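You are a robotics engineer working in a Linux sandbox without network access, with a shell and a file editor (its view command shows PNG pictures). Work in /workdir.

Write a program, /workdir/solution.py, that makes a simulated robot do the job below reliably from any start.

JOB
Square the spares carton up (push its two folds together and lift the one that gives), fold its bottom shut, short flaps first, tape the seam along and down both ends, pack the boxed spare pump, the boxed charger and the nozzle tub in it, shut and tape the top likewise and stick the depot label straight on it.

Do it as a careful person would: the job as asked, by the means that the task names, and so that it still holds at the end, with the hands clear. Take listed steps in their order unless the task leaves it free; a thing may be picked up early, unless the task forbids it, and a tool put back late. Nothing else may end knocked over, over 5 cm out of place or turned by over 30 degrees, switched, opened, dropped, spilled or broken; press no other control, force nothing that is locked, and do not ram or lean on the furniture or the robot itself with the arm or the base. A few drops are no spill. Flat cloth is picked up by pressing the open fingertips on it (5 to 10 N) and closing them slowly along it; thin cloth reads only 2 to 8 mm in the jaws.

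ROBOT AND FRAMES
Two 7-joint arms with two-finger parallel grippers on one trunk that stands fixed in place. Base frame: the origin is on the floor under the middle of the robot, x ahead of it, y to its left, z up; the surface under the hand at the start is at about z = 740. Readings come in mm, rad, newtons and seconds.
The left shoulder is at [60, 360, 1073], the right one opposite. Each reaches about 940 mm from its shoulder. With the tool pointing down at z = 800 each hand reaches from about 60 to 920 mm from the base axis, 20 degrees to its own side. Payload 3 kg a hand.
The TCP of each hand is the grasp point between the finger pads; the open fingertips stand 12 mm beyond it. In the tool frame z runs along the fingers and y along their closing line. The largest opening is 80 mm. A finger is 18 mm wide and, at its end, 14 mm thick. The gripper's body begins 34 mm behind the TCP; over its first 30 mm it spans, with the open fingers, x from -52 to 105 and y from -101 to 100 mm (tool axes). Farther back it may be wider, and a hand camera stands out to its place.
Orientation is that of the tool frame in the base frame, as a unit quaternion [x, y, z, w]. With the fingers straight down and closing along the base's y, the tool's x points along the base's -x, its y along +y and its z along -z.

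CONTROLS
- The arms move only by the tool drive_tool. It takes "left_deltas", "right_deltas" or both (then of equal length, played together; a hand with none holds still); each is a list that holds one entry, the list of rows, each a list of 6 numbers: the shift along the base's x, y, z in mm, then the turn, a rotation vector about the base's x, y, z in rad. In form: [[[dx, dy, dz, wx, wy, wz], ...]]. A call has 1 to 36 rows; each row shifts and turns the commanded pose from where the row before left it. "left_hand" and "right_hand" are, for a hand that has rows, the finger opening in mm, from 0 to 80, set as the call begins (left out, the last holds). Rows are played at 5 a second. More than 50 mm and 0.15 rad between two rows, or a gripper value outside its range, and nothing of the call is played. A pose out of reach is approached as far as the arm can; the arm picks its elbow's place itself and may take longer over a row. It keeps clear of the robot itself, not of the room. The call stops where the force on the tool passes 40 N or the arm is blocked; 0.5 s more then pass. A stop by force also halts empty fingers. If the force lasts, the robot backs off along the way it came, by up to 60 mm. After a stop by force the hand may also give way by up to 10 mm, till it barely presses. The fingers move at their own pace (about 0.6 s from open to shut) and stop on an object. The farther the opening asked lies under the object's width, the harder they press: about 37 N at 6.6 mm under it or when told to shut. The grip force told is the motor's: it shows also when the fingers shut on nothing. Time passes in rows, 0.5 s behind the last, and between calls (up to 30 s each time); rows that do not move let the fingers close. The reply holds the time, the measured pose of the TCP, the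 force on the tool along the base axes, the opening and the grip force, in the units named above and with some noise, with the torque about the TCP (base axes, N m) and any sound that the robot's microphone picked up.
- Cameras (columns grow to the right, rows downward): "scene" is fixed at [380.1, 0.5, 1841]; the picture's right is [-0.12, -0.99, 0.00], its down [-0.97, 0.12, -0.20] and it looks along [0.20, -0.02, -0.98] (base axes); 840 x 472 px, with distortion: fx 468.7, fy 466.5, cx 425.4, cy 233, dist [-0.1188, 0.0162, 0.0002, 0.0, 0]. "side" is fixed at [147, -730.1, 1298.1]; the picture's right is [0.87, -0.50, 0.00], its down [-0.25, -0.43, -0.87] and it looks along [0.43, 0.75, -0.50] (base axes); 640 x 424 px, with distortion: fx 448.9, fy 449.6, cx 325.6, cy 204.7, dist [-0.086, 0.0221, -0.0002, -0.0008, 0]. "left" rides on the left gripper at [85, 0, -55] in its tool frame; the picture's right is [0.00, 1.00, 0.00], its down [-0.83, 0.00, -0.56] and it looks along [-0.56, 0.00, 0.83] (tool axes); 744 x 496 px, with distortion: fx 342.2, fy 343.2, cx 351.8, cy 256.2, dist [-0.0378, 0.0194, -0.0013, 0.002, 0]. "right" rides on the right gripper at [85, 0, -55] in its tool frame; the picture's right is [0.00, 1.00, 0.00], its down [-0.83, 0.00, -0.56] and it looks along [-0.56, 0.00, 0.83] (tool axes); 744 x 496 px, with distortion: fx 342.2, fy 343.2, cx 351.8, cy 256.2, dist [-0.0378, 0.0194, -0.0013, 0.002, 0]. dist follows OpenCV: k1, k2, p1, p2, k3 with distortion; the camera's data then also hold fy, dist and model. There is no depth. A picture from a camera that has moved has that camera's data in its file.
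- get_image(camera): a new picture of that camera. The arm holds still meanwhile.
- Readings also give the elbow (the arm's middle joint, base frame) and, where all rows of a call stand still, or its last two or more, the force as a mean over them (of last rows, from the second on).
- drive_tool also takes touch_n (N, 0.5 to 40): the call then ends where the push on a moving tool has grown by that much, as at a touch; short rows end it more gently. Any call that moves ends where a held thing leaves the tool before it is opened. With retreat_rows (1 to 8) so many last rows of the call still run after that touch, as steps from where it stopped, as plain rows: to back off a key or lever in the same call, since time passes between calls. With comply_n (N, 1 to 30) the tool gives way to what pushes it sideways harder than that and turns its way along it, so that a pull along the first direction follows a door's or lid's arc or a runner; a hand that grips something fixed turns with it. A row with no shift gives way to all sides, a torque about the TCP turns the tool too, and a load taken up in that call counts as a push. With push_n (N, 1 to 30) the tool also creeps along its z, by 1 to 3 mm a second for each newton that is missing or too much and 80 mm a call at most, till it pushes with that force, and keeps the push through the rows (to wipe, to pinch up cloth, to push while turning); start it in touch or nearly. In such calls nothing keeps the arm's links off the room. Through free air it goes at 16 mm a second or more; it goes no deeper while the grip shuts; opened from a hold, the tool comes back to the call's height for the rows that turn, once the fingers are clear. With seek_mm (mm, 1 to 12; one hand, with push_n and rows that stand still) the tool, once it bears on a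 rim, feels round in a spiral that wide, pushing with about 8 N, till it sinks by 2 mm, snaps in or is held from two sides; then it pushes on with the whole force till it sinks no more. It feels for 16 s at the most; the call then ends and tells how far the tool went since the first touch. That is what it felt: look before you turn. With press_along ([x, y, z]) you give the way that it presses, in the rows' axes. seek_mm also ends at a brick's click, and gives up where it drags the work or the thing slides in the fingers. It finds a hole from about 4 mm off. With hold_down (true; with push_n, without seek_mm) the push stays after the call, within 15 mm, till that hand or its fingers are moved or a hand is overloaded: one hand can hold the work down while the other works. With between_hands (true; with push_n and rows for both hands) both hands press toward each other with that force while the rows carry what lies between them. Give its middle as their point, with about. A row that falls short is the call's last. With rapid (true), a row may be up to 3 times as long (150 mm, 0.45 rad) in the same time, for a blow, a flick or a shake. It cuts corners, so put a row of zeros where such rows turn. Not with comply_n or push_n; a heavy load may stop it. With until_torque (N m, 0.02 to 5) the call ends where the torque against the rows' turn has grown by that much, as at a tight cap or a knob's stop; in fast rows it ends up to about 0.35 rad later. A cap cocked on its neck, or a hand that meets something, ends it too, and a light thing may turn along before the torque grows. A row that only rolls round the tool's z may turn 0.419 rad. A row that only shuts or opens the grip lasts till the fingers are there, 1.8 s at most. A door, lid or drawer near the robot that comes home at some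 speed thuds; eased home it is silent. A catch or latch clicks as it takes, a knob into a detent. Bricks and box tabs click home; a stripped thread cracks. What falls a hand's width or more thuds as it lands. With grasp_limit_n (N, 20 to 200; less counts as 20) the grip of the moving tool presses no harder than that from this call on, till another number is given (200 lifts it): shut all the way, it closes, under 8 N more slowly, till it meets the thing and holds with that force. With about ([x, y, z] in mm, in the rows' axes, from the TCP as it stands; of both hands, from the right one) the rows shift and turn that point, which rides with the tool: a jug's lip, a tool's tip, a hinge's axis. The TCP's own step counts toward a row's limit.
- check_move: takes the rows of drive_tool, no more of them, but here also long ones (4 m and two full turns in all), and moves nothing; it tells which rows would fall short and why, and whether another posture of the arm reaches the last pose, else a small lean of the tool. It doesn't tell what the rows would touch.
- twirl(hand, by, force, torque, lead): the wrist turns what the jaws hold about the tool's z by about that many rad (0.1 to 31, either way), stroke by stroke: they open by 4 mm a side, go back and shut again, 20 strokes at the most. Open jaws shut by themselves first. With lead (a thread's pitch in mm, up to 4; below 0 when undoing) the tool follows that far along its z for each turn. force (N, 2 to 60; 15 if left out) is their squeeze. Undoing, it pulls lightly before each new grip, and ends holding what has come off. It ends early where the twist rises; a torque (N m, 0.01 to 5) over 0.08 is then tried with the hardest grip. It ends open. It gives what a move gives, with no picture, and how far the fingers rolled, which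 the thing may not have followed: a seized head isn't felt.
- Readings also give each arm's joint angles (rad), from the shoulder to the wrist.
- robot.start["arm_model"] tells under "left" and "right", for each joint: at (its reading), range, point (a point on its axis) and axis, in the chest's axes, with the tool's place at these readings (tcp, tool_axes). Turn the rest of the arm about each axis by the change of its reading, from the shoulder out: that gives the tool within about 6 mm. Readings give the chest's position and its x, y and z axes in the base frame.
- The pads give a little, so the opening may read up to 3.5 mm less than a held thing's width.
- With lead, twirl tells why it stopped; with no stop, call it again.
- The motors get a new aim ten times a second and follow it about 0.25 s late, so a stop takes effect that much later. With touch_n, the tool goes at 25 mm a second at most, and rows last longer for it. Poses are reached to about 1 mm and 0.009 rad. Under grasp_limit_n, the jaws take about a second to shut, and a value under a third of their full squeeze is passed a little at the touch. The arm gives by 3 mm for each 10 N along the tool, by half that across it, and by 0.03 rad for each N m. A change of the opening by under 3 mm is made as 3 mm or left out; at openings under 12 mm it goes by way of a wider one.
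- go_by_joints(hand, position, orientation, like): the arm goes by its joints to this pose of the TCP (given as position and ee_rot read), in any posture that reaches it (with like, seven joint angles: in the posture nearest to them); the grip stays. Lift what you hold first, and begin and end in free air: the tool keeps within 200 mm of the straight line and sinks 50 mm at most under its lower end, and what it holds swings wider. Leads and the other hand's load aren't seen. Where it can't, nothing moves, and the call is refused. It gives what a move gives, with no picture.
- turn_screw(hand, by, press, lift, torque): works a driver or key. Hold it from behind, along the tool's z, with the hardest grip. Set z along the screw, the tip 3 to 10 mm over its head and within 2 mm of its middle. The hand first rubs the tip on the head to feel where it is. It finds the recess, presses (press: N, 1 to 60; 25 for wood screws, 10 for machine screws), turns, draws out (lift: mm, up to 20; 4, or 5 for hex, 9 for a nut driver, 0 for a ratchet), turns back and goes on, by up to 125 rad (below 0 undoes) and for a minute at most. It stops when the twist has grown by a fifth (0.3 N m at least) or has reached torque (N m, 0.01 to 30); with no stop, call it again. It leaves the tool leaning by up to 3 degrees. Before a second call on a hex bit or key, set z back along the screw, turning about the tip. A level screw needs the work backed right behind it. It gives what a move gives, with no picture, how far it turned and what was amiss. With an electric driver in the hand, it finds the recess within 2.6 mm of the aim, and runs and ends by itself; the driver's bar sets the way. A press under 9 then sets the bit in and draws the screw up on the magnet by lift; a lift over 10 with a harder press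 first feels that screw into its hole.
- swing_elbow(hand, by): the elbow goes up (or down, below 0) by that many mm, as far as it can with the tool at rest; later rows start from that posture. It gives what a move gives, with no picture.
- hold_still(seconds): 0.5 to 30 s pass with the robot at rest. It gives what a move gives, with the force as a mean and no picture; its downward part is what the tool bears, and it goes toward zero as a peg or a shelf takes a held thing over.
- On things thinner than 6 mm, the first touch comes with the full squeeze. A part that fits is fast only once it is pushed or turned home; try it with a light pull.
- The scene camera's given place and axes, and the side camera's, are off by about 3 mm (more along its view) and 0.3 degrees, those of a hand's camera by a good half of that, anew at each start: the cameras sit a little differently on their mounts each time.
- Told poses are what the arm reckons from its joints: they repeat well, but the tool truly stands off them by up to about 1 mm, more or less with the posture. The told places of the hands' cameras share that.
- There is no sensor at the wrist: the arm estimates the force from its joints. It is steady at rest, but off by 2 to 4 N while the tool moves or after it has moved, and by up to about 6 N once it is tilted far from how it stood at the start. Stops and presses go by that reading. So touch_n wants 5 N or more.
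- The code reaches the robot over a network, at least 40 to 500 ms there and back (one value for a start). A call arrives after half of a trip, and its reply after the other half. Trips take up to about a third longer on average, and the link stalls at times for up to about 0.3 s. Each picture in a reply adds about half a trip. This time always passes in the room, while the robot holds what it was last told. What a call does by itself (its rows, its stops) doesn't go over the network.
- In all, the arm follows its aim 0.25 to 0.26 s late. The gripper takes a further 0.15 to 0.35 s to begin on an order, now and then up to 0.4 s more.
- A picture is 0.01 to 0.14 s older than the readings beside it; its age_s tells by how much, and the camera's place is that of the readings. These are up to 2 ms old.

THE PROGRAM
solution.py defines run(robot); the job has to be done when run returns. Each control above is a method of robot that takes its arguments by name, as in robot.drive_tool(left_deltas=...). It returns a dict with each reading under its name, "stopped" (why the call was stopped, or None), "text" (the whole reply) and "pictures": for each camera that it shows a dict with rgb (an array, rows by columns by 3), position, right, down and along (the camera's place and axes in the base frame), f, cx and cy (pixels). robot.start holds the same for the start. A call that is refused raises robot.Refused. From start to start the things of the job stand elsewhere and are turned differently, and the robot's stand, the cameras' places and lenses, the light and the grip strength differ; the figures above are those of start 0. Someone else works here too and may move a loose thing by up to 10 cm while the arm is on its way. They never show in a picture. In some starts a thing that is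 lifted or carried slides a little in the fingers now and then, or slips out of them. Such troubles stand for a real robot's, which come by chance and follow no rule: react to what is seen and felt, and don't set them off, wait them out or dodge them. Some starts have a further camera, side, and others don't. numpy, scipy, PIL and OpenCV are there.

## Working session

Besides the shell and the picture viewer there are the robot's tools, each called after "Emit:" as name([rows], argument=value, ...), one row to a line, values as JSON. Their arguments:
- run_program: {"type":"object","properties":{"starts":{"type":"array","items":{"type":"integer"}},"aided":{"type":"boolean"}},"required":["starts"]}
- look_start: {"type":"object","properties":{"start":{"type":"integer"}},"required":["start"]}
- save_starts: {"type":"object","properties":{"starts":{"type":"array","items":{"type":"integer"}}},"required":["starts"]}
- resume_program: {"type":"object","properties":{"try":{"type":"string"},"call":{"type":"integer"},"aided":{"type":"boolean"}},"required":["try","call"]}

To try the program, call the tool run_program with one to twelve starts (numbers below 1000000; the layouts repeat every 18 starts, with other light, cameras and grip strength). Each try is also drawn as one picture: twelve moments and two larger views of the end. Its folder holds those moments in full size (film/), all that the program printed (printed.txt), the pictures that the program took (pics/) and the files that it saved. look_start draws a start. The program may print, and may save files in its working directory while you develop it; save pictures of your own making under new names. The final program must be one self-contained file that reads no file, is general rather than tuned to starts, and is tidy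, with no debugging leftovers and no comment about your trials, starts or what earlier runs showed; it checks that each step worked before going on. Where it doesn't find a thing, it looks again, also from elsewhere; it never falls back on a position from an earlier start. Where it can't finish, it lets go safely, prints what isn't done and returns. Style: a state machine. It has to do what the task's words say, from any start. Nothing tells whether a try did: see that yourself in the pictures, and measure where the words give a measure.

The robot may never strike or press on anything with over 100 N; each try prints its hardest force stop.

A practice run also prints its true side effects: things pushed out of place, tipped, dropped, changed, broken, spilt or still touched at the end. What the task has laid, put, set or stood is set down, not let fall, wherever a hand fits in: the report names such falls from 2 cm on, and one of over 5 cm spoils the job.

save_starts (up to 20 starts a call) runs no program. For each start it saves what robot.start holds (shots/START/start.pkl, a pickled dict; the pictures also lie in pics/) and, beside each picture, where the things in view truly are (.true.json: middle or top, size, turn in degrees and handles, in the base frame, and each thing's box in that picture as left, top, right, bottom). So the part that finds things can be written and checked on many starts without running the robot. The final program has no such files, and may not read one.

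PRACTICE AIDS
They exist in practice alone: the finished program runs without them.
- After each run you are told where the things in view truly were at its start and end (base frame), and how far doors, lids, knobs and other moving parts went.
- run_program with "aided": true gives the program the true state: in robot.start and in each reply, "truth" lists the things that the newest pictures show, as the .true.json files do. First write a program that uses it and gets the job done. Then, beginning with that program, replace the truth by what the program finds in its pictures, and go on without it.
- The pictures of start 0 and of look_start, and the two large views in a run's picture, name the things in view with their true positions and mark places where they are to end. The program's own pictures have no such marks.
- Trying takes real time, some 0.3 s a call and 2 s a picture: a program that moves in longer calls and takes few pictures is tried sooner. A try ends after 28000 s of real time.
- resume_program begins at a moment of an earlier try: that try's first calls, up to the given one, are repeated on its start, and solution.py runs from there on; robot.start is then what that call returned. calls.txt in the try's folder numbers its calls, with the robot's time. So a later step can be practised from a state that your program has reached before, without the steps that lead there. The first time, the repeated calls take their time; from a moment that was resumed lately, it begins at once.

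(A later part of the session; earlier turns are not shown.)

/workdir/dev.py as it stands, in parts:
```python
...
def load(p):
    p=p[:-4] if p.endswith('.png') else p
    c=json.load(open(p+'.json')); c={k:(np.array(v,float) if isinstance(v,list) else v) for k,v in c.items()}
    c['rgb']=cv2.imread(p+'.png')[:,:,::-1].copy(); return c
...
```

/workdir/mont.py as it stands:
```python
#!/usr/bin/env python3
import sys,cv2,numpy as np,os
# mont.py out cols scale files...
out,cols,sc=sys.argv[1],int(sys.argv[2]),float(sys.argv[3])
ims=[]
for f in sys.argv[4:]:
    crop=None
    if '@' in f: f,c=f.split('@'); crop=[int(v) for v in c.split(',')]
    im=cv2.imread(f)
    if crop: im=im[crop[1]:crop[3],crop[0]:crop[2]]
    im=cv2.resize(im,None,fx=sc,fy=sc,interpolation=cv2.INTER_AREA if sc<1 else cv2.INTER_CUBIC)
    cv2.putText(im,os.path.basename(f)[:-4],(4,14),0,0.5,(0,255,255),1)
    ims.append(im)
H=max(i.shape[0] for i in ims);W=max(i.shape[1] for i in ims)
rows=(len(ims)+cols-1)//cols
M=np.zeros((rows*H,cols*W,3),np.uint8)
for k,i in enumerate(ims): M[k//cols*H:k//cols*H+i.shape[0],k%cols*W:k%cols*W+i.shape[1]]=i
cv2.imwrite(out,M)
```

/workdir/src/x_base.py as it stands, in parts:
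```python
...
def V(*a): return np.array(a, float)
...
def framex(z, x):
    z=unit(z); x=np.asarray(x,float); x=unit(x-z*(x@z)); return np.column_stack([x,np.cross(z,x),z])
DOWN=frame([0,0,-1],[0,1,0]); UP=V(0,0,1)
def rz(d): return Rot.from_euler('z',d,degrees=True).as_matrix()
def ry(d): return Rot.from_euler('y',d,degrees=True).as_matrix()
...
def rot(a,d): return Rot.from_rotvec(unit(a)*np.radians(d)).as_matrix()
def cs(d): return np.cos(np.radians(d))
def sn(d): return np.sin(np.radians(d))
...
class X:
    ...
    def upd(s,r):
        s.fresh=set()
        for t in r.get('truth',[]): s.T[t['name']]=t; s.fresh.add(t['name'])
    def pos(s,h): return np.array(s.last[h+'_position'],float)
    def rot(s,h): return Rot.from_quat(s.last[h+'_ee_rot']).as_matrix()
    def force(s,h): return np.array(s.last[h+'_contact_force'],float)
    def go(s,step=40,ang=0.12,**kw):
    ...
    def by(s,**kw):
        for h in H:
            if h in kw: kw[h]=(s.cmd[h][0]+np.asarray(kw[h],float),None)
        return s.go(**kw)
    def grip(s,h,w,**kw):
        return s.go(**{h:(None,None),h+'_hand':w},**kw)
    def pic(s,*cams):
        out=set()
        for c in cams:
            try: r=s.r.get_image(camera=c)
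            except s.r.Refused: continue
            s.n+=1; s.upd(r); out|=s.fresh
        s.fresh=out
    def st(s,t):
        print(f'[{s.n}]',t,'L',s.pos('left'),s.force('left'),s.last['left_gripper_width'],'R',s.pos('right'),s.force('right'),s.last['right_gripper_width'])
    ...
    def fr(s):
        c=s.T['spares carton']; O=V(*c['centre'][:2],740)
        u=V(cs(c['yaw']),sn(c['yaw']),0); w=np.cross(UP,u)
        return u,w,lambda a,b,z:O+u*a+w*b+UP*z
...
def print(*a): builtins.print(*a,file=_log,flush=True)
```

View /workdir/tmp/b.png

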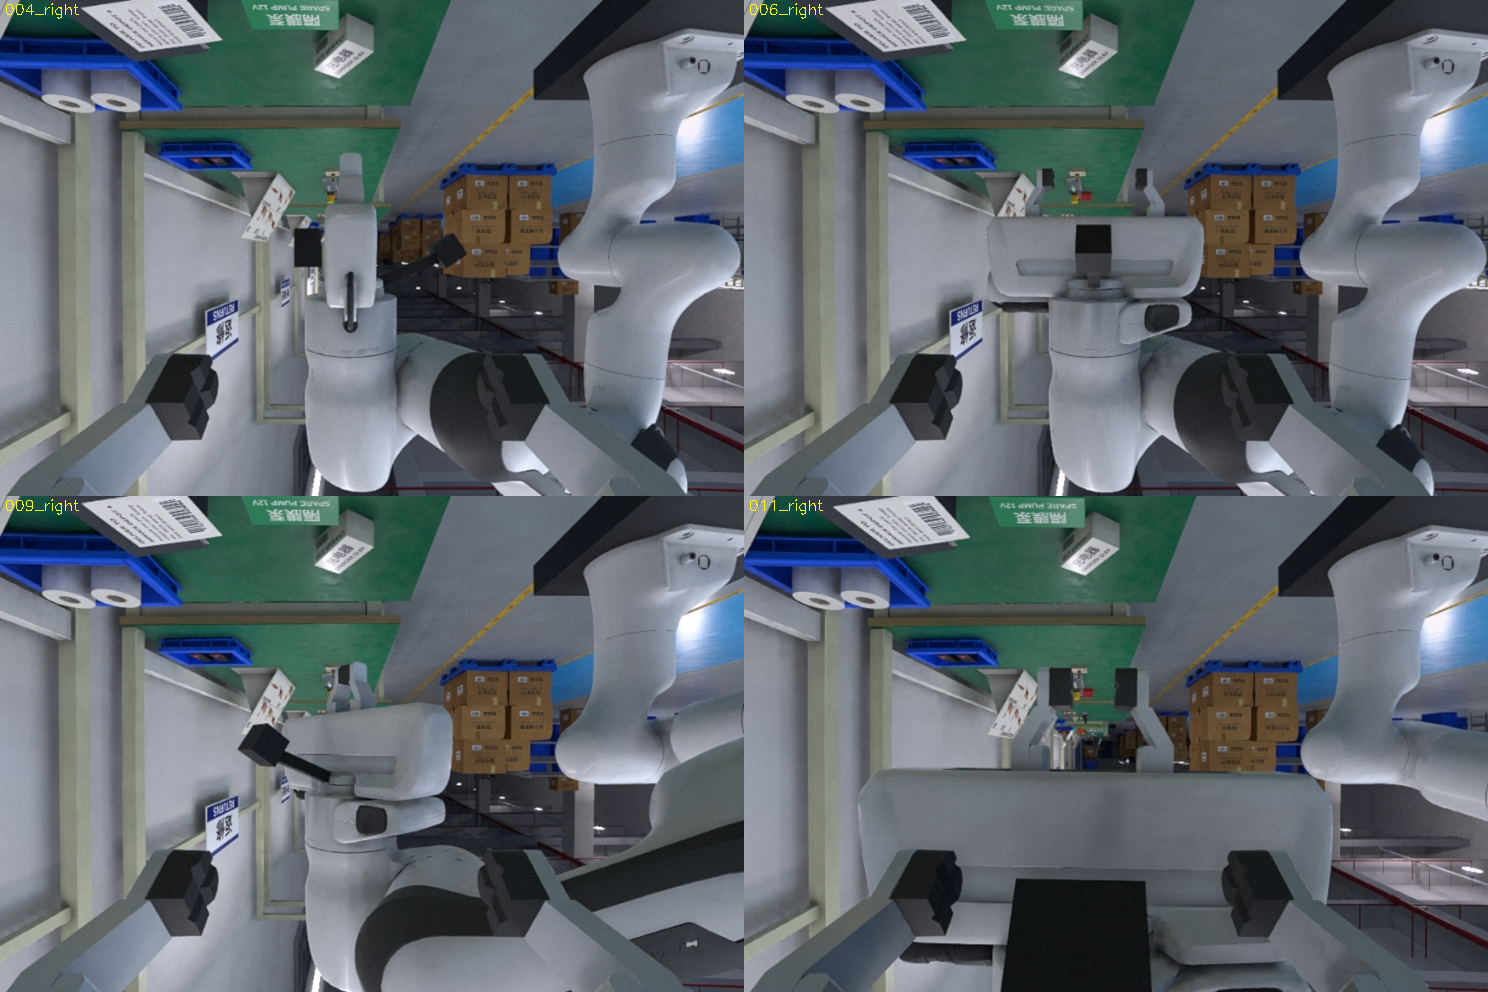

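View /workdir/tmp/a.png

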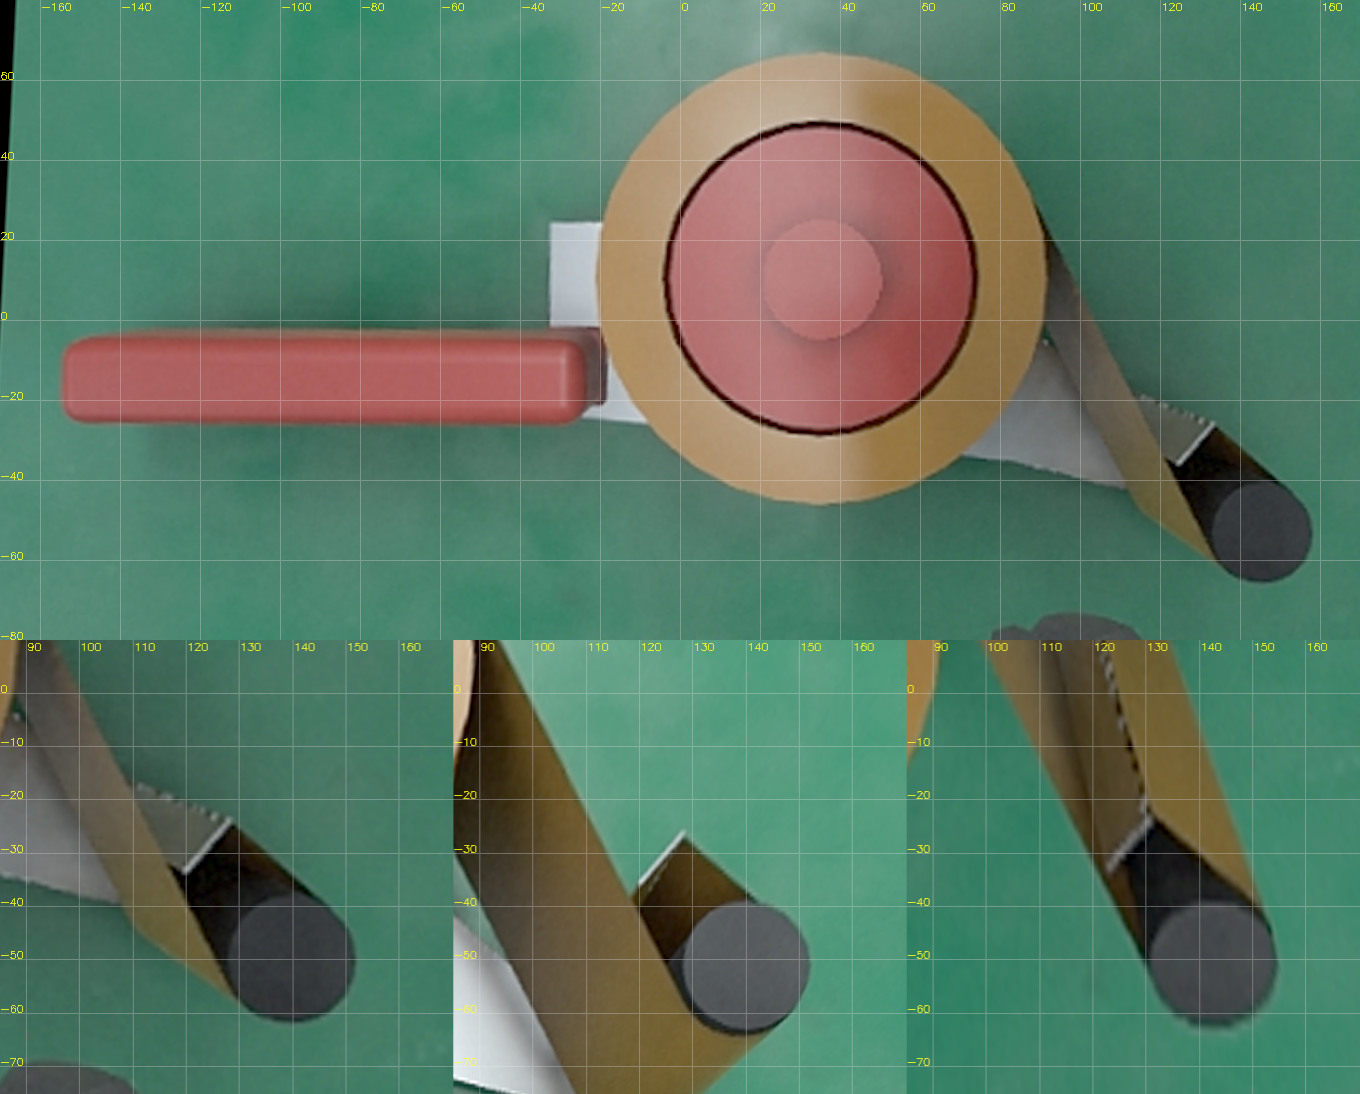

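```bash
cd /workdir && cat > kin.py <<'EOF'
import pickle,numpy as np
from scipy.spatial.transform import Rotation as Rot
np.set_printoptions(precision=2, suppress=True, linewidth=200)
S=pickle.load(open('/workdir/shots/16/start.pkl','rb'))
M=S['arm_model']; C=np.array(S['chest position'])
if __name__=='__main__':
    import pprint; pprint.pprint(M['right'])
    print(S['text'][:1500] if 'text' in S else S.keys())
EOF
python3 kin.py; cat shots/16/pics/000_scene.true.json | python3 -c "
import json,sys
d=json.load(sys.stdin); d=d if isinstance(d,list) else d['things']
for t in d:
    if 'gun' in t['name']: print(t)
"; grep -h -A22 gun shots/16/pics/*.true.json | head -40
```

```text
{'at': [0.3077, -0.13317, 0.08901, 2.26596, 0.01326, 1.00932, 0.38764],
 'axis': [[0.0, 0.0, 1.0],
          [-0.3029, 0.953, 0.0],
          [-0.1265, -0.0402, 0.9912],
          [-0.3857, 0.9226, -0.0118],
          [0.7829, 0.3205, -0.5333],
          [-0.3792, 0.9253, -0.0006],
          [-0.0008, -0.001, -1.0]],
 'point': [[60.0, -360.0, 0.0],
           [60.0, -360.0, 0.0],
           [20.0, -372.7, 313.2],
           [95.4, -341.0, 324.1],
           [436.3, -200.2, 189.1],
           [436.3, -200.2, 189.1],
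           [517.7, -167.0, 82.0]],
 'range': [[-2.86234, 2.86234],
           [-1.72788, 1.72788],
           [-2.86234, 2.86234],
           [0.10472, 3.03687],
           [-2.86234, 2.86234],
           [-0.57596, 3.12414],
           [-3.64774, 2.07694]],
 'slides': [False, False, False, False, False, False, False],
 'tcp': [517.6, -167.1, -18.0],
 'tool_axes': [[-1.0, -0.0013, 0.0008],
               [-0.0013, 1.0, -0.001],
               [-0.0008, -0.001, -1.0]]}
time: 0.0
left_position: [568.2, 232.3, 1050.0]
left_ee_rot: [0.001, 1.0, 0.0, 0.0]
left_contact_force: [0.0, 0.0, 0.0]
left_ft_torque: [0.0, 0.0, 0.0]
left_gripper_width: 80.0
left_grip_force: 0.1
left_joint angles: [0.169, -0.049, 0.075, 2.183, 0.003, 1.007, 0.241]
left_elbow: [125.0, 341.9, 1393.0]
right_position: [517.7, -167.2, 1054.9]
right_ee_rot: [-0.001, 1.0, -0.001, 0.0]
right_contact_force: [0.0, 0.0, 0.0]
right_ft_torque: [0.0, 0.0, 0.0]
right_gripper_width: 80.0
right_grip_force: 0.0
right_joint angles: [0.307, -0.133, 0.089, 2.265, 0.014, 1.009, 0.387]
right_elbow: [95.0, -340.9, 1397.1]
chest position: [-0.0, 0.2, 1072.9]
chest axes: [[1.0, -0.0004, 0.0], [0.0004, 1.0, 0.0], [0.0, 0.0, 1.0]]
```

```bash
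cd /workdir && cat > kin.py <<'EOF'
import pickle,numpy as np
from scipy.spatial.transform import Rotation as Rot
np.set_printoptions(precision=2, suppress=True, linewidth=200)
S=pickle.load(open('/workdir/shots/16/start.pkl','rb'))
M={h:{k:np.array(v,float) for k,v in m.items()} for h,m in S['arm_model'].items() if h in('left','right')}; C=np.array(S['chest position'])
def rod(a,t):
    K=np.array([[0,-a[2],a[1]],[a[2],0,-a[0]],[-a[1],a[0],0]]); return np.eye(3)+np.sin(t)*K+(1-np.cos(t))*K@K
def fk(h,q):
    m=M[h]; R=np.eye(3); t=C.copy(); P=[];A=[]
    for i in range(7):
        a=m['axis'][i]/np.linalg.norm(m['axis'][i]); p=m['point'][i]
        P.append(R@p+t); A.append(R@a)
        r=rod(a,q[i]-m['at'][i]); t=t+R@(p-r@p); R=R@r
    return R@m['tcp']+t, R@m['tool_axes'].T, np.array(P), np.array(A)
def ik(h,p,R,q,it=60):
    q=np.array(q,float); lo,hi=M[h]['range'].T
    for k in range(it):
        t,r,P,A=fk(h,q)
        e=np.r_[p-t,300*Rot.from_matrix(R@r.T).as_rotvec()]
        n=np.linalg.norm(e)
        if n<0.3: break
        J=np.r_[np.cross(A,t-P).T,300*A.T]
        if n>100: e=e*100/n
        free=np.ones(7,bool)
        for _ in range(3):
            Jf=J*free; dq=Jf.T@np.linalg.solve(Jf@Jf.T+100*np.eye(6),e)
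            bad=((q<=lo+1e-6)&(dq<0))|((q>=hi-1e-6)&(dq>0))
            if not bad.any(): break
            free&=~bad
        q=np.clip(q+dq,lo,hi)
    return q,n
def margin(h,q):
    lo,hi=M[h]['range'].T; return np.minimum(q-lo,hi-q)
def sols(h,p,R,n=25,seed=0):
    rng=np.random.default_rng(seed); out=[]
    for k in range(n):
        q0=M[h]['at']+rng.normal(0,1,7)*[0.7,0.4,0.7,0.3,1,0.5,1.3]*(k>0)
        q,e=ik(h,np.asarray(p,float),R,np.clip(q0,*M[h]['range'].T))
        if e<1: out.append((margin(h,q).min(),q,fk(h,q)[2][3]))
    return sorted(out,key=lambda a:-a[0])
EOF
cat src/x_base.py - > solution.py <<'EOF'
def run(robot):
    x=X(robot)
    x.go(left=(V(450,450,1050),None),right=(V(400,-650,1150),None)); x.pic('scene')
    g=x.T['red tape gun']; print(g)
    G=rz(g['yaw']); O=V(*g['centre'])
    R=G@DOWN; p=O+G@V(-44,-15.5,-3)
    x.go(right=[(p+UP*80,R),(p,R)],right_hand=50,step=30); x.st('at')
    x.grip('right',0); x.grip('right',0); x.st('grip'); print(x.last['right_grip_force'])
    x.by(right=UP*150,step=15); x.pic('right','side'); r=robot.hold_still(seconds=1); x.upd(r); x.last=r; x.n+=1; x.st('up'); print(r['right_ft_torque'],x.T['red tape gun'])
    print(r['text'])
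    # work pose
    d=V(-1,0,0); n=UP; s=np.cross(d,n)
    Gw=np.column_stack([-cs(48)*d-sn(48)*n,-sn(48)*d+cs(48)*n,-s])
    x.go(right=(V(500,-250,1050),Gw@DOWN),ang=0.08); x.st('work'); print(x.last['right_joint angles'],x.last['right_elbow'],x.last['right_ft_torque'])
    x.pic('right','side','scene'); print(x.T['red tape gun'])
EOF
```

```text
(no output)
```

Emit:
run_program(starts=[16], aided=true)

```text
start 16: the program crashed; ended at 4 s after 2 calls; force stops 0; side effects: none; picture: runs/015_start16/film.png
truly, at the start (base frame, mm): spares carton middle [610.0, -107.0, 742.0], turned -84.0 degrees; boxed spare pump middle [620.0, 175.0, 763.0], turned -1.0 degrees; spares carton inside top [566.0, -111.0, 828.0], turned -84.0 degrees; boxed charger middle [563.0, 286.0, 759.0], turned -125.0 degrees; nozzle tub middle [803.0, -146.0, 759.0], turned 87.0 degrees; depot label middle [767.0, 147.0, 815.0], turned -79.0 degrees; spares carton front bottom flap middle [517.0, -116.0, 742.0], turned to 0.0 degrees (shut 90.0, open 0.0); spares carton left bottom flap middle [517.0, -81.0, 749.0], turned to 0.0 degrees (shut 90.0, open 0.0); spares carton back bottom flap middle [533.0, -285.0, 752.0], turned to 0.0 degrees (shut 90.0, open 0.0); spares carton left wall middle [606.0, -72.0, 749.0], turned to 2.0 degrees (shut 90.0, open 0.0); spares carton back wall middle [627.0, -276.0, 752.0], turned to 178.0 degrees (shut 90.0, open 0.0); spares carton right bottom flap middle [541.0, -319.0, 745.0], turned to -0.0 degrees (shut 90.0, open 0.0); spares carton right wall middle [630.0, -311.0, 745.0], turned to 2.0 degrees (shut 90.0, open 0.0); label feeder middle [793.0, 152.0, 777.0], turned -79.0 degrees; spares carton left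 top flap middle [696.0, -63.0, 749.0], turned to 0.0 degrees (shut 90.0, open 0.0); spares carton front top flap middle [703.0, -97.0, 742.0], turned to 0.0 degrees (shut 90.0, open 0.0)
truly, at the end (base frame, mm): spares carton middle [610.0, -107.0, 742.0], turned -84.0 degrees; boxed spare pump middle [620.0, 175.0, 763.0], turned -1.0 degrees; spares carton inside top [566.0, -111.0, 828.0], turned -84.0 degrees; boxed charger middle [563.0, 286.0, 759.0], turned -125.0 degrees; nozzle tub middle [803.0, -146.0, 759.0], turned 87.0 degrees; depot label middle [767.0, 147.0, 815.0], turned -79.0 degrees
truly, parts that move: spares carton front bottom flap turns from 90 (shut) to 0 (open) degrees: 0 at the start, 0 to 0 on the way, 0 at the end; spares carton left bottom flap turns from 90 (shut) to 0 (open) degrees: 0 at the start, 0 to 0 on the way, 0 at the end; spares carton back bottom flap turns from 90 (shut) to 0 (open) degrees: 0 at the start, 0 to 0 on the way, 0 at the end; spares carton left wall turns from 90 (shut) to 0 (open) degrees: 2 at the start, 2 to 2 on the way, 2 at the end; spares carton back wall turns from 90 (shut) to 0 (open) degrees: 178 at the start, 178 to 178 on the way, 178 at the end; spares carton right bottom flap turns from 90 (shut) to 0 (open) degrees: -0 at the start, -0 to -0 on the way, -0 at the end; spares carton right wall turns from 90 (shut) to 0 (open) degrees: 2 at the start, 2 to 2 on the way, 2 at the end; spares carton left top flap turns from 90 (shut) to 0 (open) degrees: 0 at the start, 0 to 0 on the way, 0 at the end
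Traceback (most recent call last):
  File "solution.py", line 95, in run
    g=x.T['red tape gun']; print(g)
      ~~~^^^^^^^^^^^^^^^^
KeyError: 'red tape gun'
```

```bash
cd /workdir && sed -i "s/right=(V(400,-650,1150),None)); x.pic('scene')/right=(V(500,-500,1100),None)); x.pic('right','side')/" solution.py
```

```text
(no output)
```

Emit:
run_program(starts=[16], aided=true)

```text
start 16: the program ran to its end; ended at 24 s after 14 calls; force stops 0; side effects: sc gun is still touched; picture: runs/016_start16/film.png
truly, at the start (base frame, mm): spares carton middle [610.0, -107.0, 742.0], turned -84.0 degrees; boxed spare pump middle [620.0, 175.0, 763.0], turned -1.0 degrees; spares carton inside top [566.0, -111.0, 828.0], turned -84.0 degrees; boxed charger middle [563.0, 286.0, 759.0], turned -125.0 degrees; nozzle tub middle [803.0, -146.0, 759.0], turned 87.0 degrees; depot label middle [767.0, 147.0, 815.0], turned -79.0 degrees; spares carton front bottom flap middle [517.0, -116.0, 742.0], turned to 0.0 degrees (shut 90.0, open 0.0); spares carton left bottom flap middle [517.0, -81.0, 749.0], turned to 0.0 degrees (shut 90.0, open 0.0); spares carton back bottom flap middle [533.0, -285.0, 752.0], turned to 0.0 degrees (shut 90.0, open 0.0); spares carton left wall middle [606.0, -72.0, 749.0], turned to 2.0 degrees (shut 90.0, open 0.0); spares carton back wall middle [627.0, -276.0, 752.0], turned to 178.0 degrees (shut 90.0, open 0.0); spares carton right bottom flap middle [541.0, -319.0, 745.0], turned to -0.0 degrees (shut 90.0, open 0.0); spares carton right wall middle [630.0, -311.0, 745.0], turned to 2.0 degrees (shut 90.0, open 0.0); label feeder middle [793.0, 152.0, 777.0], turned -79.0 degrees; spares carton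 left top flap middle [696.0, -63.0, 749.0], turned to 0.0 degrees (shut 90.0, open 0.0); spares carton front top flap middle [703.0, -97.0, 742.0], turned to 0.0 degrees (shut 90.0, open 0.0)
truly, at the end (base frame, mm): spares carton middle [610.0, -107.0, 742.0], turned -84.0 degrees; boxed spare pump middle [620.0, 175.0, 763.0], turned -1.0 degrees; spares carton inside top [566.0, -111.0, 828.0], turned -84.0 degrees; boxed charger middle [563.0, 286.0, 759.0], turned -125.0 degrees; nozzle tub middle [803.0, -146.0, 759.0], turned 87.0 degrees; depot label middle [767.0, 147.0, 815.0], turned -79.0 degrees; red tape gun middle [543.0, -237.0, 1030.0], turned 25.0 degrees; spares carton back bottom flap middle [533.0, -285.0, 752.0], turned to 0.0 degrees (shut 90.0, open 0.0); spares carton right bottom flap middle [541.0, -319.0, 745.0], turned to -0.0 degrees (shut 90.0, open 0.0); spares carton back wall middle [627.0, -276.0, 752.0], turned to 178.0 degrees (shut 90.0, open 0.0); spares carton front bottom flap middle [517.0, -116.0, 742.0], turned to 0.0 degrees (shut 90.0, open 0.0); spares carton right wall middle [630.0, -311.0, 745.0], turned to 2.0 degrees (shut 90.0, open 0.0); spares carton left bottom flap middle [517.0, -81.0, 749.0], turned to 0.0 degrees (shut 90.0, open 0.0); spares carton left wall middle [606.0, -72.0, 749.0], turned to 2.0 degrees (shut 90.0, open 0.0); spares carton back top flap middle [720.0, -266.0, 752.0], turned to 0.0 degrees (shut 90.0, open 0.0); spares carton right top flap middle [720.0, -302.0, 745.0], turned to -0.0 degrees (shut 90.0, open 0.0)
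truly, parts that move: spares carton front bottom flap turns from 90 (shut) to 0 (open) degrees: 0 at the start, 0 to 0 on the way, 0 at the end; spares carton left bottom flap turns from 90 (shut) to 0 (open) degrees: 0 at the start, 0 to 0 on the way, 0 at the end; spares carton back bottom flap turns from 90 (shut) to 0 (open) degrees: 0 at the start, 0 to 0 on the way, 0 at the end; spares carton left wall turns from 90 (shut) to 0 (open) degrees: 2 at the start, 2 to 2 on the way, 2 at the end; spares carton back wall turns from 90 (shut) to 0 (open) degrees: 178 at the start, 178 to 178 on the way, 178 at the end; spares carton right bottom flap turns from 90 (shut) to 0 (open) degrees: -0 at the start, -0 to -0 on the way, -0 at the end; spares carton right wall turns from 90 (shut) to 0 (open) degrees: 2 at the start, 2 to 2 on the way, 2 at the end; spares carton left top flap turns from 90 (shut) to 0 (open) degrees: 0 at the start, 0 to 0 on the way, 0 at the end
```

```bash
cd /workdir && cat > last.sh <<'EOF'
#!/bin/bash
# last.sh [cols scale] : log of newest run + montage of its pictures
d=runs/$(ls runs | tail -1); echo $d; cat $d/log.txt 2>/dev/null
f=$(ls $d/pics/*.png | grep -v '/000_' | grep -E "${3:-.}")
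[ -n "$f" ] && python3 mont.py tmp/a.png ${1:-3} ${2:-0.75} $f
EOF
chmod +x last.sh; ./last.sh
```

```text
runs/016_start16
{'name': 'red tape gun', 'centre': [691.0, -466.0, 769.0], 'size': [307.0, 125.0, 58.0], 'yaw': -12.0, 'tilt': 0, 'foot_top_z': [740.0, 798.0], 'handles': [[596.0, -464.0, 769.0]]}
[4] at L [ 450.5  450.1 1050.2] [ 1.5 -0.8 -1.9] 80.0 R [ 644.3 -472.3  765.6] [-0.9  0.3 -0.4] 50.1
[6] grip L [ 450.4  450.1 1050.2] [ 1.5 -0.8 -1.9] 80.0 R [ 644.2 -472.4  765.9] [-1.4  0.3 -0.2] 22.0
20.6
[10] up L [ 450.5  450.1 1050.2] [ 1.8 -0.8 -2. ] 80.0 R [ 643.8 -472.5  915.8] [ 0.6  0.8 -7.6] 22.0
[-0.25, 0.31, -0.06] {'name': 'red tape gun', 'centre': [690.0, -465.0, 904.0], 'size': [307.0, 125.0, 58.0], 'yaw': -12.0, 'tilt': 18, 'foot_top_z': [830.0, 978.0], 'handles': [[599.0, -464.0, 932.0]]}
time: 17.0
left_position: [450.5, 450.1, 1050.2]
left_ee_rot: [0.001, 1.0, 0.0, 0.0]
left_contact_force: [1.8, -0.8, -2.0]
left_mean force: [1.76, -0.78, -1.94]
left_ft_torque: [0.13, 0.49, -0.02]
left_gripper_width: 80.0
left_grip_force: 0.1
left_joint angles: [-0.037, -0.431, -0.182, 2.566, -0.089, 1.004, -0.155]
left_elbow: [0.8, 372.9, 1393.8]
right_position: [643.8, -472.5, 915.8]
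right_ee_rot: [0.105, 0.995, 0.0, -0.002]
right_contact_force: [0.6, 0.8, -7.6]
right_mean force: [0.74, 0.76, -7.44]
right_ft_torque: [-0.25, 0.31, -0.06]
right_gripper_width: 22.0
right_grip_force: 20.9
right_joint angles: [0.044, 0.347, -0.243, 2.04, 0.119, 0.771, -0.061]
right_elbow: [243.0, -372.0, 1343.1]
chest position: [0.1, 0.1, 1072.9]
chest axes: [[1.0, 0.0, -0.0001], [0.0, 1.0, 0.0001], [0.0001, -0.0001, 1.0]]
[11] work L [ 450.4  450.1 1050.2] [ 0.6 -1.6 -1.7] 80.0 R [ 500.  -249.3 1050.2] [-2.8  1.4 -7.2] 22.0
[-0.161, 0.075, -0.084, 2.428, 1.374, 1.719, -0.113] [163.0, -383.8, 1381.9] [0.06, 0.48, -0.43]
{'name': 'red tape gun', 'centre': [543.0, -237.0, 1030.0], 'size': [307.0, 125.0, 58.0], 'yaw': 25.0, 'tilt': 103, 'foot_top_z': [873.0, 1187.0], 'handles': [[470.0, -266.0, 1084.0]]}
```

View /workdir/tmp/a.png

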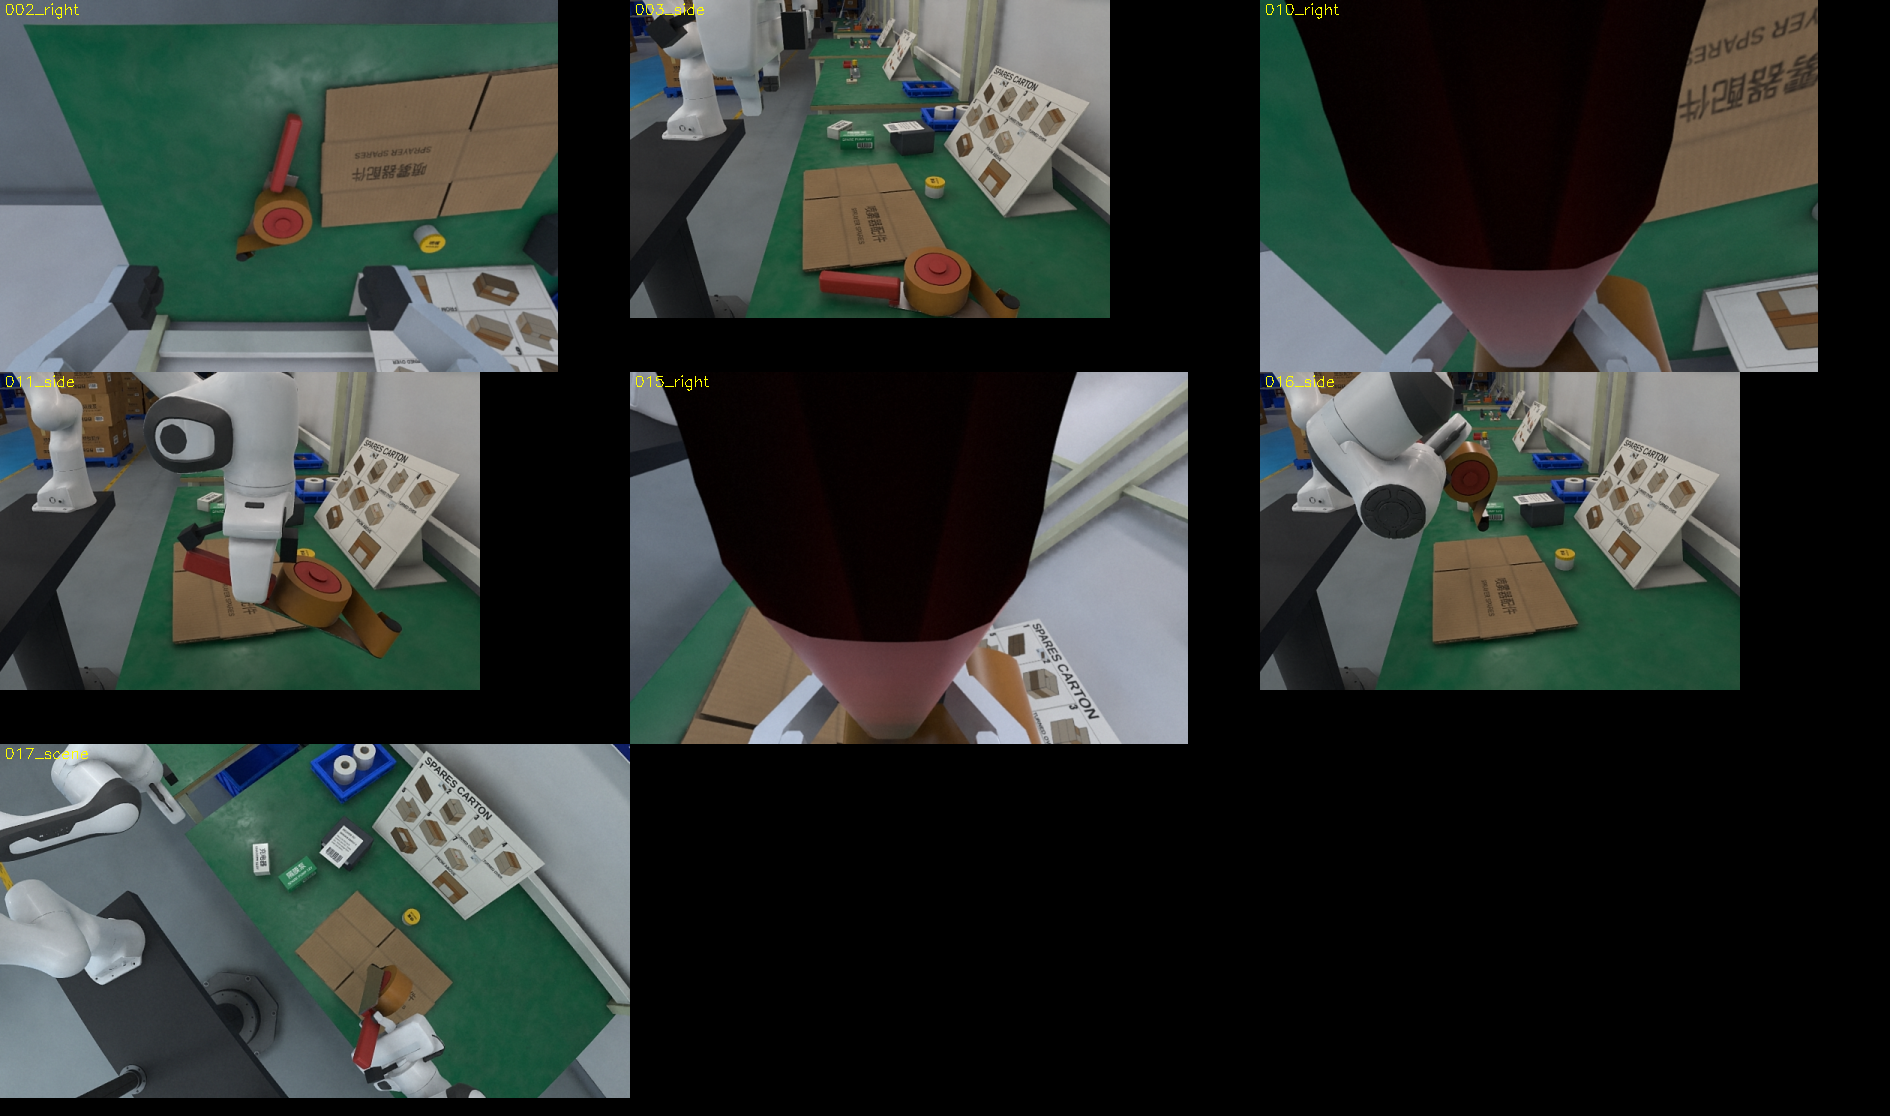

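```bash
cd /workdir && cat > tmp/k1.py <<'EOF'
import sys; sys.path.insert(0,'/workdir')
from kin import *
exec(open('/workdir/src/x_base.py').read().split('H=(')[0]); np.set_printoptions(precision=2)
def gun(d,a):
    n=UP; s=np.cross(d,n)  # a = direction of up in the gun frame
    X=cs(a)*n+cs(a+90)*d; Y=sn(a)*n+sn(a+90)*d
    return np.column_stack([X,Y,-s])
for name,T in (('cam handle',ry(-18)@DOWN),('cam roller',ry(-28)@rz(180)@DOWN)):
    print(name)
    for yaw,p in ((-12,V(644,-472,769)),(33,V(570,-640,769)),(33,V(600,-470,769))):
        s=sols('right',p,rz(yaw)@T); print(' pick',yaw,s[0] if s else None)
    for dn,dy in (('+y',90),('diag',135),('-x',180),('diag2',225),('-y',270)):
        d=V(cs(dy),sn(dy),0)
        for t,a,z in ((-135,138,800),(0,170,940),(135,170,800),(135,200,800)):
            G=gun(d,a); p=V(540,-180,z)+d*t+G@V(-185,35,0)
            s=sols('right',p,G@T,n=14); s=[k for k in s if k[2][2]>1200] or s
            print('  ',dn,t,a,p.astype(int),*( (round(s[0][0],2),s[0][1],s[0][2].astype(int)) if s else (None,)))
EOF
python3 tmp/k1.py
```

```text
cam handle
 pick -12 (np.float64(0.8974140836984567), array([ 0.53,  0.79, -0.61,  2.06,  1.36,  0.32, -0.95]), array([ 318.89, -262.55, 1246.6 ]))
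 pick 33 (np.float64(0.9752722827859777), array([-0.16,  0.65, -0.35,  2.06,  1.08,  0.54, -1.97]), array([ 305.34, -427.77, 1277.46]))
 pick 33 (np.float64(0.8696583590488238), array([ 0.51,  0.71, -0.68,  2.17,  1.45,  0.59, -1.89]), array([ 307.07, -279.97, 1270.98]))
   +y -135 138 [ 540 -217  960] 0.37 [-0.51 -0.02  0.98  2.67 -2.3   0.97 -1.11] [ 128 -319 1389]
   +y 0 170 [ 540 -182 1128] 0.5 [ 0.04 -0.4   0.32  2.54 -2.11  0.39 -0.93] [   8 -335 1394]
   +y 135 170 [540 -47 988] 0.63 [ 0.82  0.1  -0.08  2.41 -2.05  0.86 -0.77] [ 141 -282 1379]
   +y 135 200 [ 540 -141  961] 0.28 [-0.13  0.01  0.64  2.59 -2.59  0.79  0.07] [ 136 -319 1387]
   diag -135 138 [ 566 -206  960] 0.19 [ 1.96 -0.16 -1.77  2.59  2.67  0.8  -0.67] [ 160 -391 1382]
   diag 0 170 [ 541 -181 1128] 0.55 [ 1.03 -0.46 -0.65  2.48  2.27  0.24  0.32] [  61 -454 1385]
   diag 135 170 [446 -86 988] 0.0 [-0.35 -0.4   1.02  2.76  2.86  0.73  0.33] [   6 -265 1380]
   diag 135 200 [ 512 -152  961] 0.38 [ 1.25 -0.07 -0.97  2.66  2.33  0.83  0.71] [ 131 -359 1391]
   -x -135 138 [ 577 -180  960] 0.7 [-0.6   0.3   0.64  2.33  1.55  1.1  -0.18] [ 216 -406 1355]
   -x 0 170 [ 542 -180 1128] 0.71 [-0.51 -0.15  0.49  2.33  1.39  1.41  0.78] [ 100 -337 1396]
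   -x 135 170 [ 407 -179  988] 0.25 [-0.53 -0.26  0.55  2.79  1.52  1.39  0.41] [  70 -316 1396]
   -x 135 200 [ 501 -179  961] 0.65 [ 0.97  0.31 -1.    2.39  1.45  1.61  0.91] [ 196 -284 1359]
   diag2 -135 138 [ 566 -153  960] 1.17 [ 0.05  0.56 -0.01  1.82  1.02  1.75 -0.11] [ 297 -349 1297]
   diag2 0 170 [ 541 -178 1128] 1.21 [-0.42  0.33  0.49  1.76  0.82  1.91  0.71] [ 233 -393 1347]
   diag2 135 170 [ 446 -273  988] 0.93 [ 0.86  0.53 -1.1   2.11  0.89  2.11  0.03] [ 240 -262 1327]
   diag2 135 200 [ 512 -207  961] 1.2 [0.   0.53 0.02 1.81 0.7  1.9  0.87] [ 290 -358 1304]
   -y -135 138 [ 540 -142  960] 0.86 [ 0.17  0.87  0.06  1.25  0.52  2.25 -0.26] [ 349 -304 1214]
   -y 0 170 [ 540 -177 1128] 0.62 [-0.14  0.78  0.56  1.07  0.31  2.5   0.54] [ 335 -353 1247]
   -y 135 170 [ 540 -312  988] 0.82 [-0.33  0.81  0.51  1.34 -0.03  2.31  0.17] [ 336 -410 1238]
   -y 135 200 [ 540 -218  961] 0.8 [-0.02  0.89  0.36  1.22  0.02  2.32  0.67] [ 354 -336 1211]
cam roller
 pick -12 (np.float64(0.7012119334588113), array([-0.7 ,  0.73,  0.37,  2.  , -1.9 ,  0.13, -1.54]), array([ 284.69, -510.21, 1256.06]))
 pick 33 (np.float64(0.9852075413100922), array([-0.01,  0.71, -0.56,  2.05,  1.44,  0.76,  0.9 ]), array([ 318.87, -406.46, 1266.45]))
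 pick 33 (np.float64(0.8546192548770168), array([ 0.09,  0.58, -0.28,  2.18,  1.59,  0.45,  0.96]), array([ 300.43, -359.71, 1293.92]))
   +y -135 138 [ 540 -217  960] 0.25 [ 1.05 -0.02 -0.58  2.62 -2.07  0.9   1.83] [ 129 -328 1390]
   +y 0 170 [ 540 -182 1128] 0.39 [-0.79 -0.73  0.93  2.57 -1.3  -0.18  1.64] [ -15 -190 1341]
   +y 135 170 [540 -47 988] 0.38 [-1.04 -0.97  1.84  2.5   0.61 -0.19  0.48] [ -10  -84 1234]
   +y 135 200 [ 540 -141  961] 0.23 [ 1.57  0.   -1.12  2.51 -2.64  0.52 -3.07] [ 134 -323 1388]
   diag -135 138 [ 566 -206  960] 0.0 [-1.31 -0.11  1.59  2.56  2.84  0.67 -3.65] [ 130 -302 1386]
   diag 0 170 [ 541 -181 1128] 0.56 [ 0.87 -0.39 -0.41  2.48  1.91  0.11 -2.34] [  52 -420 1393]
   diag 135 170 [446 -86 988] 0.22 [-0.53 -0.63  1.28  2.71  2.64  0.59 -2.37] [ -45 -206 1341]
   diag 135 200 [ 512 -152  961] 0.45 [ 1.54 -0.17 -1.22  2.59  2.14  0.58 -2.3 ] [ 136 -386 1389]
   -x -135 138 [ 577 -180  960] 0.38 [ 1.91 -0.75 -1.71  2.4   1.3   0.4  -3.26] [ 212 -544 1295]
   -x 0 170 [ 542 -180 1128] 0.71 [-0.15 -0.19  0.19  2.33  1.25  1.23 -2.25] [  82 -347 1398]
   -x 135 170 [ 407 -179  988] 0.22 [-0.16 -0.33  0.27  2.81  1.46  1.15 -2.61] [  36 -334 1397]
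   -x 135 200 [ 501 -179  961] 0.68 [ 1.24  0.39 -1.26  2.36  1.39  1.59 -2.17] [ 180 -249 1355]
   diag2 -135 138 [ 566 -153  960] 0.72 [ 2.12 -1.01 -1.9   2.04  0.26  1.09 -2.76] [ 273 -557 1220]
   diag2 0 170 [ 541 -178 1128] 1.18 [-0.21  0.22  0.27  1.8   0.79  1.84 -2.46] [ 208 -368 1363]
   diag2 135 170 [ 446 -273  988] 0.8 [-0.12  0.14  0.    2.24  0.66  1.68 -2.84] [ 186 -375 1373]
   diag2 135 200 [ 512 -207  961] 1.2 [ 0.3   0.48 -0.27  1.83  0.68  1.86 -2.33] [ 272 -317 1317]
   -y -135 138 [ 540 -142  960] 0.34 [-0.1   0.76  0.38  1.46  0.41  1.98 -3.31] [ 334 -355 1249]
   -y 0 170 [ 540 -177 1128] 0.78 [-0.14  0.64  0.52  1.21  0.25  2.34 -2.71] [ 308 -354 1284]
   -y 135 170 [ 540 -312  988] 0.61 [-0.31  0.66  0.44  1.49  0.    2.11 -3.04] [ 310 -402 1277]
   -y 135 200 [ 540 -218  961] 0.97 [ 0.17  0.73  0.11  1.36  0.04  2.15 -2.63] [ 327 -304 1252]
```

```bash
cd /workdir && cat >> src/x_base.py <<'EOF'
def gun(d,a):
    n=UP; s=np.cross(d,n)
    return np.column_stack([cs(a)*n+cs(a+90)*d,sn(a)*n+sn(a+90)*d,-s])
def still(x,t=0.5):
    x.last=x.r.hold_still(seconds=t); x.upd(x.last); x.n+=1
def snd(x):
    return [l for l in x.last['text'].split('\n') if not l.startswith(('left_','right_','chest','time'))]
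EOF
cat src/x_base.py - > solution.py <<'EOF'
def run(robot):
    x=X(robot)
    x.go(left=(V(450,450,1050),None),right=(V(500,-500,1100),None)); x.pic('side')
    g=x.T['red tape gun']; u,w,P=x.fr()
    G=rz(g['yaw']); O=V(*g['centre'])
    T=ry(-17)@DOWN; h=V(-44,-15.5,-3); ro=V(141,-50.5,0)
    p=O+G@h
    x.go(right=[(p+UP*80,G@T),(p,G@T)],right_hand=50,step=30); x.st('at')
    x.grip('right',0,grasp_limit_n=200); x.grip('right',0); x.st('grip'); print(x.last['right_grip_force'])
    x.by(right=UP*200,step=15); x.st('up'); print(x.T['red tape gun'])
    def W(t,z,a):
        G=gun(u,a); return (P(t,-90,z)+G@(h-ro),G@T)
    def rep(t):
        g=x.T['red tape gun']; G=x.rot('right')@T.T
        print(x.n,t,'F',x.force('right'),'M',x.last['right_ft_torque'],'w',x.last['right_gripper_width'],'L',x.force('left'),'c',G.T@(V(*g['centre'])-x.pos('right'))+h,'h',G.T@(V(*g['handles'][0])-x.pos('right'))+h,'e',x.pos('right')-x.cmd['right'][0],snd(x))
    x.go(right=W(60,120,160),ang=0.08,left=(P(-90,-90,200),framex(-UP*cs(25)+u*sn(25),-w)),left_hand=0); rep('work'); print(x.last['right_joint angles'])
    x.go(left=(P(-90,-90,19),None),right=W(60,45,160),step=15); rep('hold')
    for z in (34,28,24,20,16):
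        x.go(right=W(60,z,160),step=3); rep(z)
    x.pic('side')
    for t in (70,90,120,150):
        x.go(right=W(t,16,160),step=8); rep(t)
    x.pic('side')
    x.go(right=W(180,50,160),step=8); rep('lift'); x.pic('side')
    x.go(right=W(210,50,160),step=8); rep('air')
    x.go(right=W(220,20,180),step=8); rep('down'); x.pic('side')
    x.go(right=W(260,20,200),step=8,ang=0.05); rep(200)
    x.go(right=W(270,20,215),step=8,ang=0.05); rep(215); x.pic('side')
    x.go(right=W(275,24,222),step=8,ang=0.05); rep(222)
    x.go(right=W(300,60,200),step=8,ang=0.05); rep('off'); x.pic('side')
    print([n for n in x.T if 'carton' not in n])
EOF
```

```text
(no output)
```

Emit:
run_program(starts=[16], aided=true)

```text
start 16: the program ran to its end; ended at 57 s after 30 calls; force stops 0; side effects: sc carton left bottom is still touched; sc gun is still touched; picture: runs/017_start16/film.png
truly, at the start (base frame, mm): spares carton middle [610.0, -107.0, 742.0], turned -84.0 degrees; boxed spare pump middle [620.0, 175.0, 763.0], turned -1.0 degrees; spares carton inside top [566.0, -111.0, 828.0], turned -84.0 degrees; boxed charger middle [563.0, 286.0, 759.0], turned -125.0 degrees; nozzle tub middle [803.0, -146.0, 759.0], turned 87.0 degrees; depot label middle [767.0, 147.0, 815.0], turned -79.0 degrees; spares carton front bottom flap middle [517.0, -116.0, 742.0], turned to 0.0 degrees (shut 90.0, open 0.0); spares carton left bottom flap middle [517.0, -81.0, 749.0], turned to 0.0 degrees (shut 90.0, open 0.0); spares carton back bottom flap middle [533.0, -285.0, 752.0], turned to 0.0 degrees (shut 90.0, open 0.0); spares carton left wall middle [606.0, -72.0, 749.0], turned to 2.0 degrees (shut 90.0, open 0.0); spares carton back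 wall middle [627.0, -276.0, 752.0], turned to 178.0 degrees (shut 90.0, open 0.0); spares carton right bottom flap middle [541.0, -319.0, 745.0], turned to -0.0 degrees (shut 90.0, open 0.0); spares carton right wall middle [630.0, -311.0, 745.0], turned to 2.0 degrees (shut 90.0, open 0.0); label feeder middle [793.0, 152.0, 777.0], turned -79.0 degrees; spares carton left top flap middle [696.0, -63.0, 749.0], turned to 0.0 degrees (shut 90.0, open 0.0); spares carton front top flap middle [703.0, -97.0, 742.0], turned to 0.0 degrees (shut 90.0, open 0.0)
truly, at the end (base frame, mm): spares carton middle [610.0, -107.0, 742.0], turned -84.0 degrees; boxed spare pump middle [620.0, 175.0, 763.0], turned -1.0 degrees; spares carton inside top [566.0, -111.0, 829.0], turned -84.0 degrees; boxed charger middle [563.0, 286.0, 759.0], turned -125.0 degrees; nozzle tub middle [803.0, -146.0, 759.0], turned 87.0 degrees; depot label middle [767.0, 147.0, 815.0], turned -79.0 degrees; spares carton left bottom flap middle [517.0, -81.0, 748.0], turned to 0.3 degrees (shut 90.0, open 0.0); red tape gun middle [541.0, -320.0, 917.0], turned -83.0 degrees; spares carton front bottom flap middle [517.0, -116.0, 742.0], turned to -0.0 degrees (shut 90.0, open 0.0); spares carton left wall middle [607.0, -72.0, 749.0], turned to 2.0 degrees (shut 90.0, open 0.0); spares carton left top flap middle [696.0, -63.0, 749.0], turned to 0.0 degrees (shut 90.0, open 0.0); spares carton front top flap middle [703.0, -97.0, 742.0], turned to -0.0 degrees (shut 90.0, open 0.0); spares carton back bottom flap middle [533.0, -285.0, 751.0], turned to 0.4 degrees (shut 90.0, open 0.0); spares carton right bottom flap middle [541.0, -320.0, 745.0], turned to -0.1 degrees (shut 90.0, open 0.0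); spares carton back wall middle [627.0, -276.0, 752.0], turned to 178.0 degrees (shut 90.0, open 0.0); spares carton right wall middle [630.0, -311.0, 745.0], turned to 2.0 degrees (shut 90.0, open 0.0)
truly, parts that move: spares carton front bottom flap turns from 90 (shut) to 0 (open) degrees: 0 at the start, 0 to 0 on the way, -0 at the end; spares carton left bottom flap turns from 90 (shut) to 0 (open) degrees: 0 at the start, 0 to 0.3 on the way, 0.3 at the end; spares carton back bottom flap turns from 90 (shut) to 0 (open) degrees: 0 at the start, 0 to 0.5 on the way, 0.4 at the end; spares carton left wall turns from 90 (shut) to 0 (open) degrees: 2 at the start, 2 to 2 on the way, 2 at the end; spares carton back wall turns from 90 (shut) to 0 (open) degrees: 178 at the start, 178 to 178 on the way, 178 at the end; spares carton right bottom flap turns from 90 (shut) to 0 (open) degrees: -0 at the start, -0.1 to -0 on the way, -0.1 at the end; spares carton right wall turns from 90 (shut) to 0 (open) degrees: 2 at the start, 2 to 2 on the way, 2 at the end; spares carton left top flap turns from 90 (shut) to 0 (open) degrees: 0 at the start, 0 to 0 on the way, 0 at the end
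```

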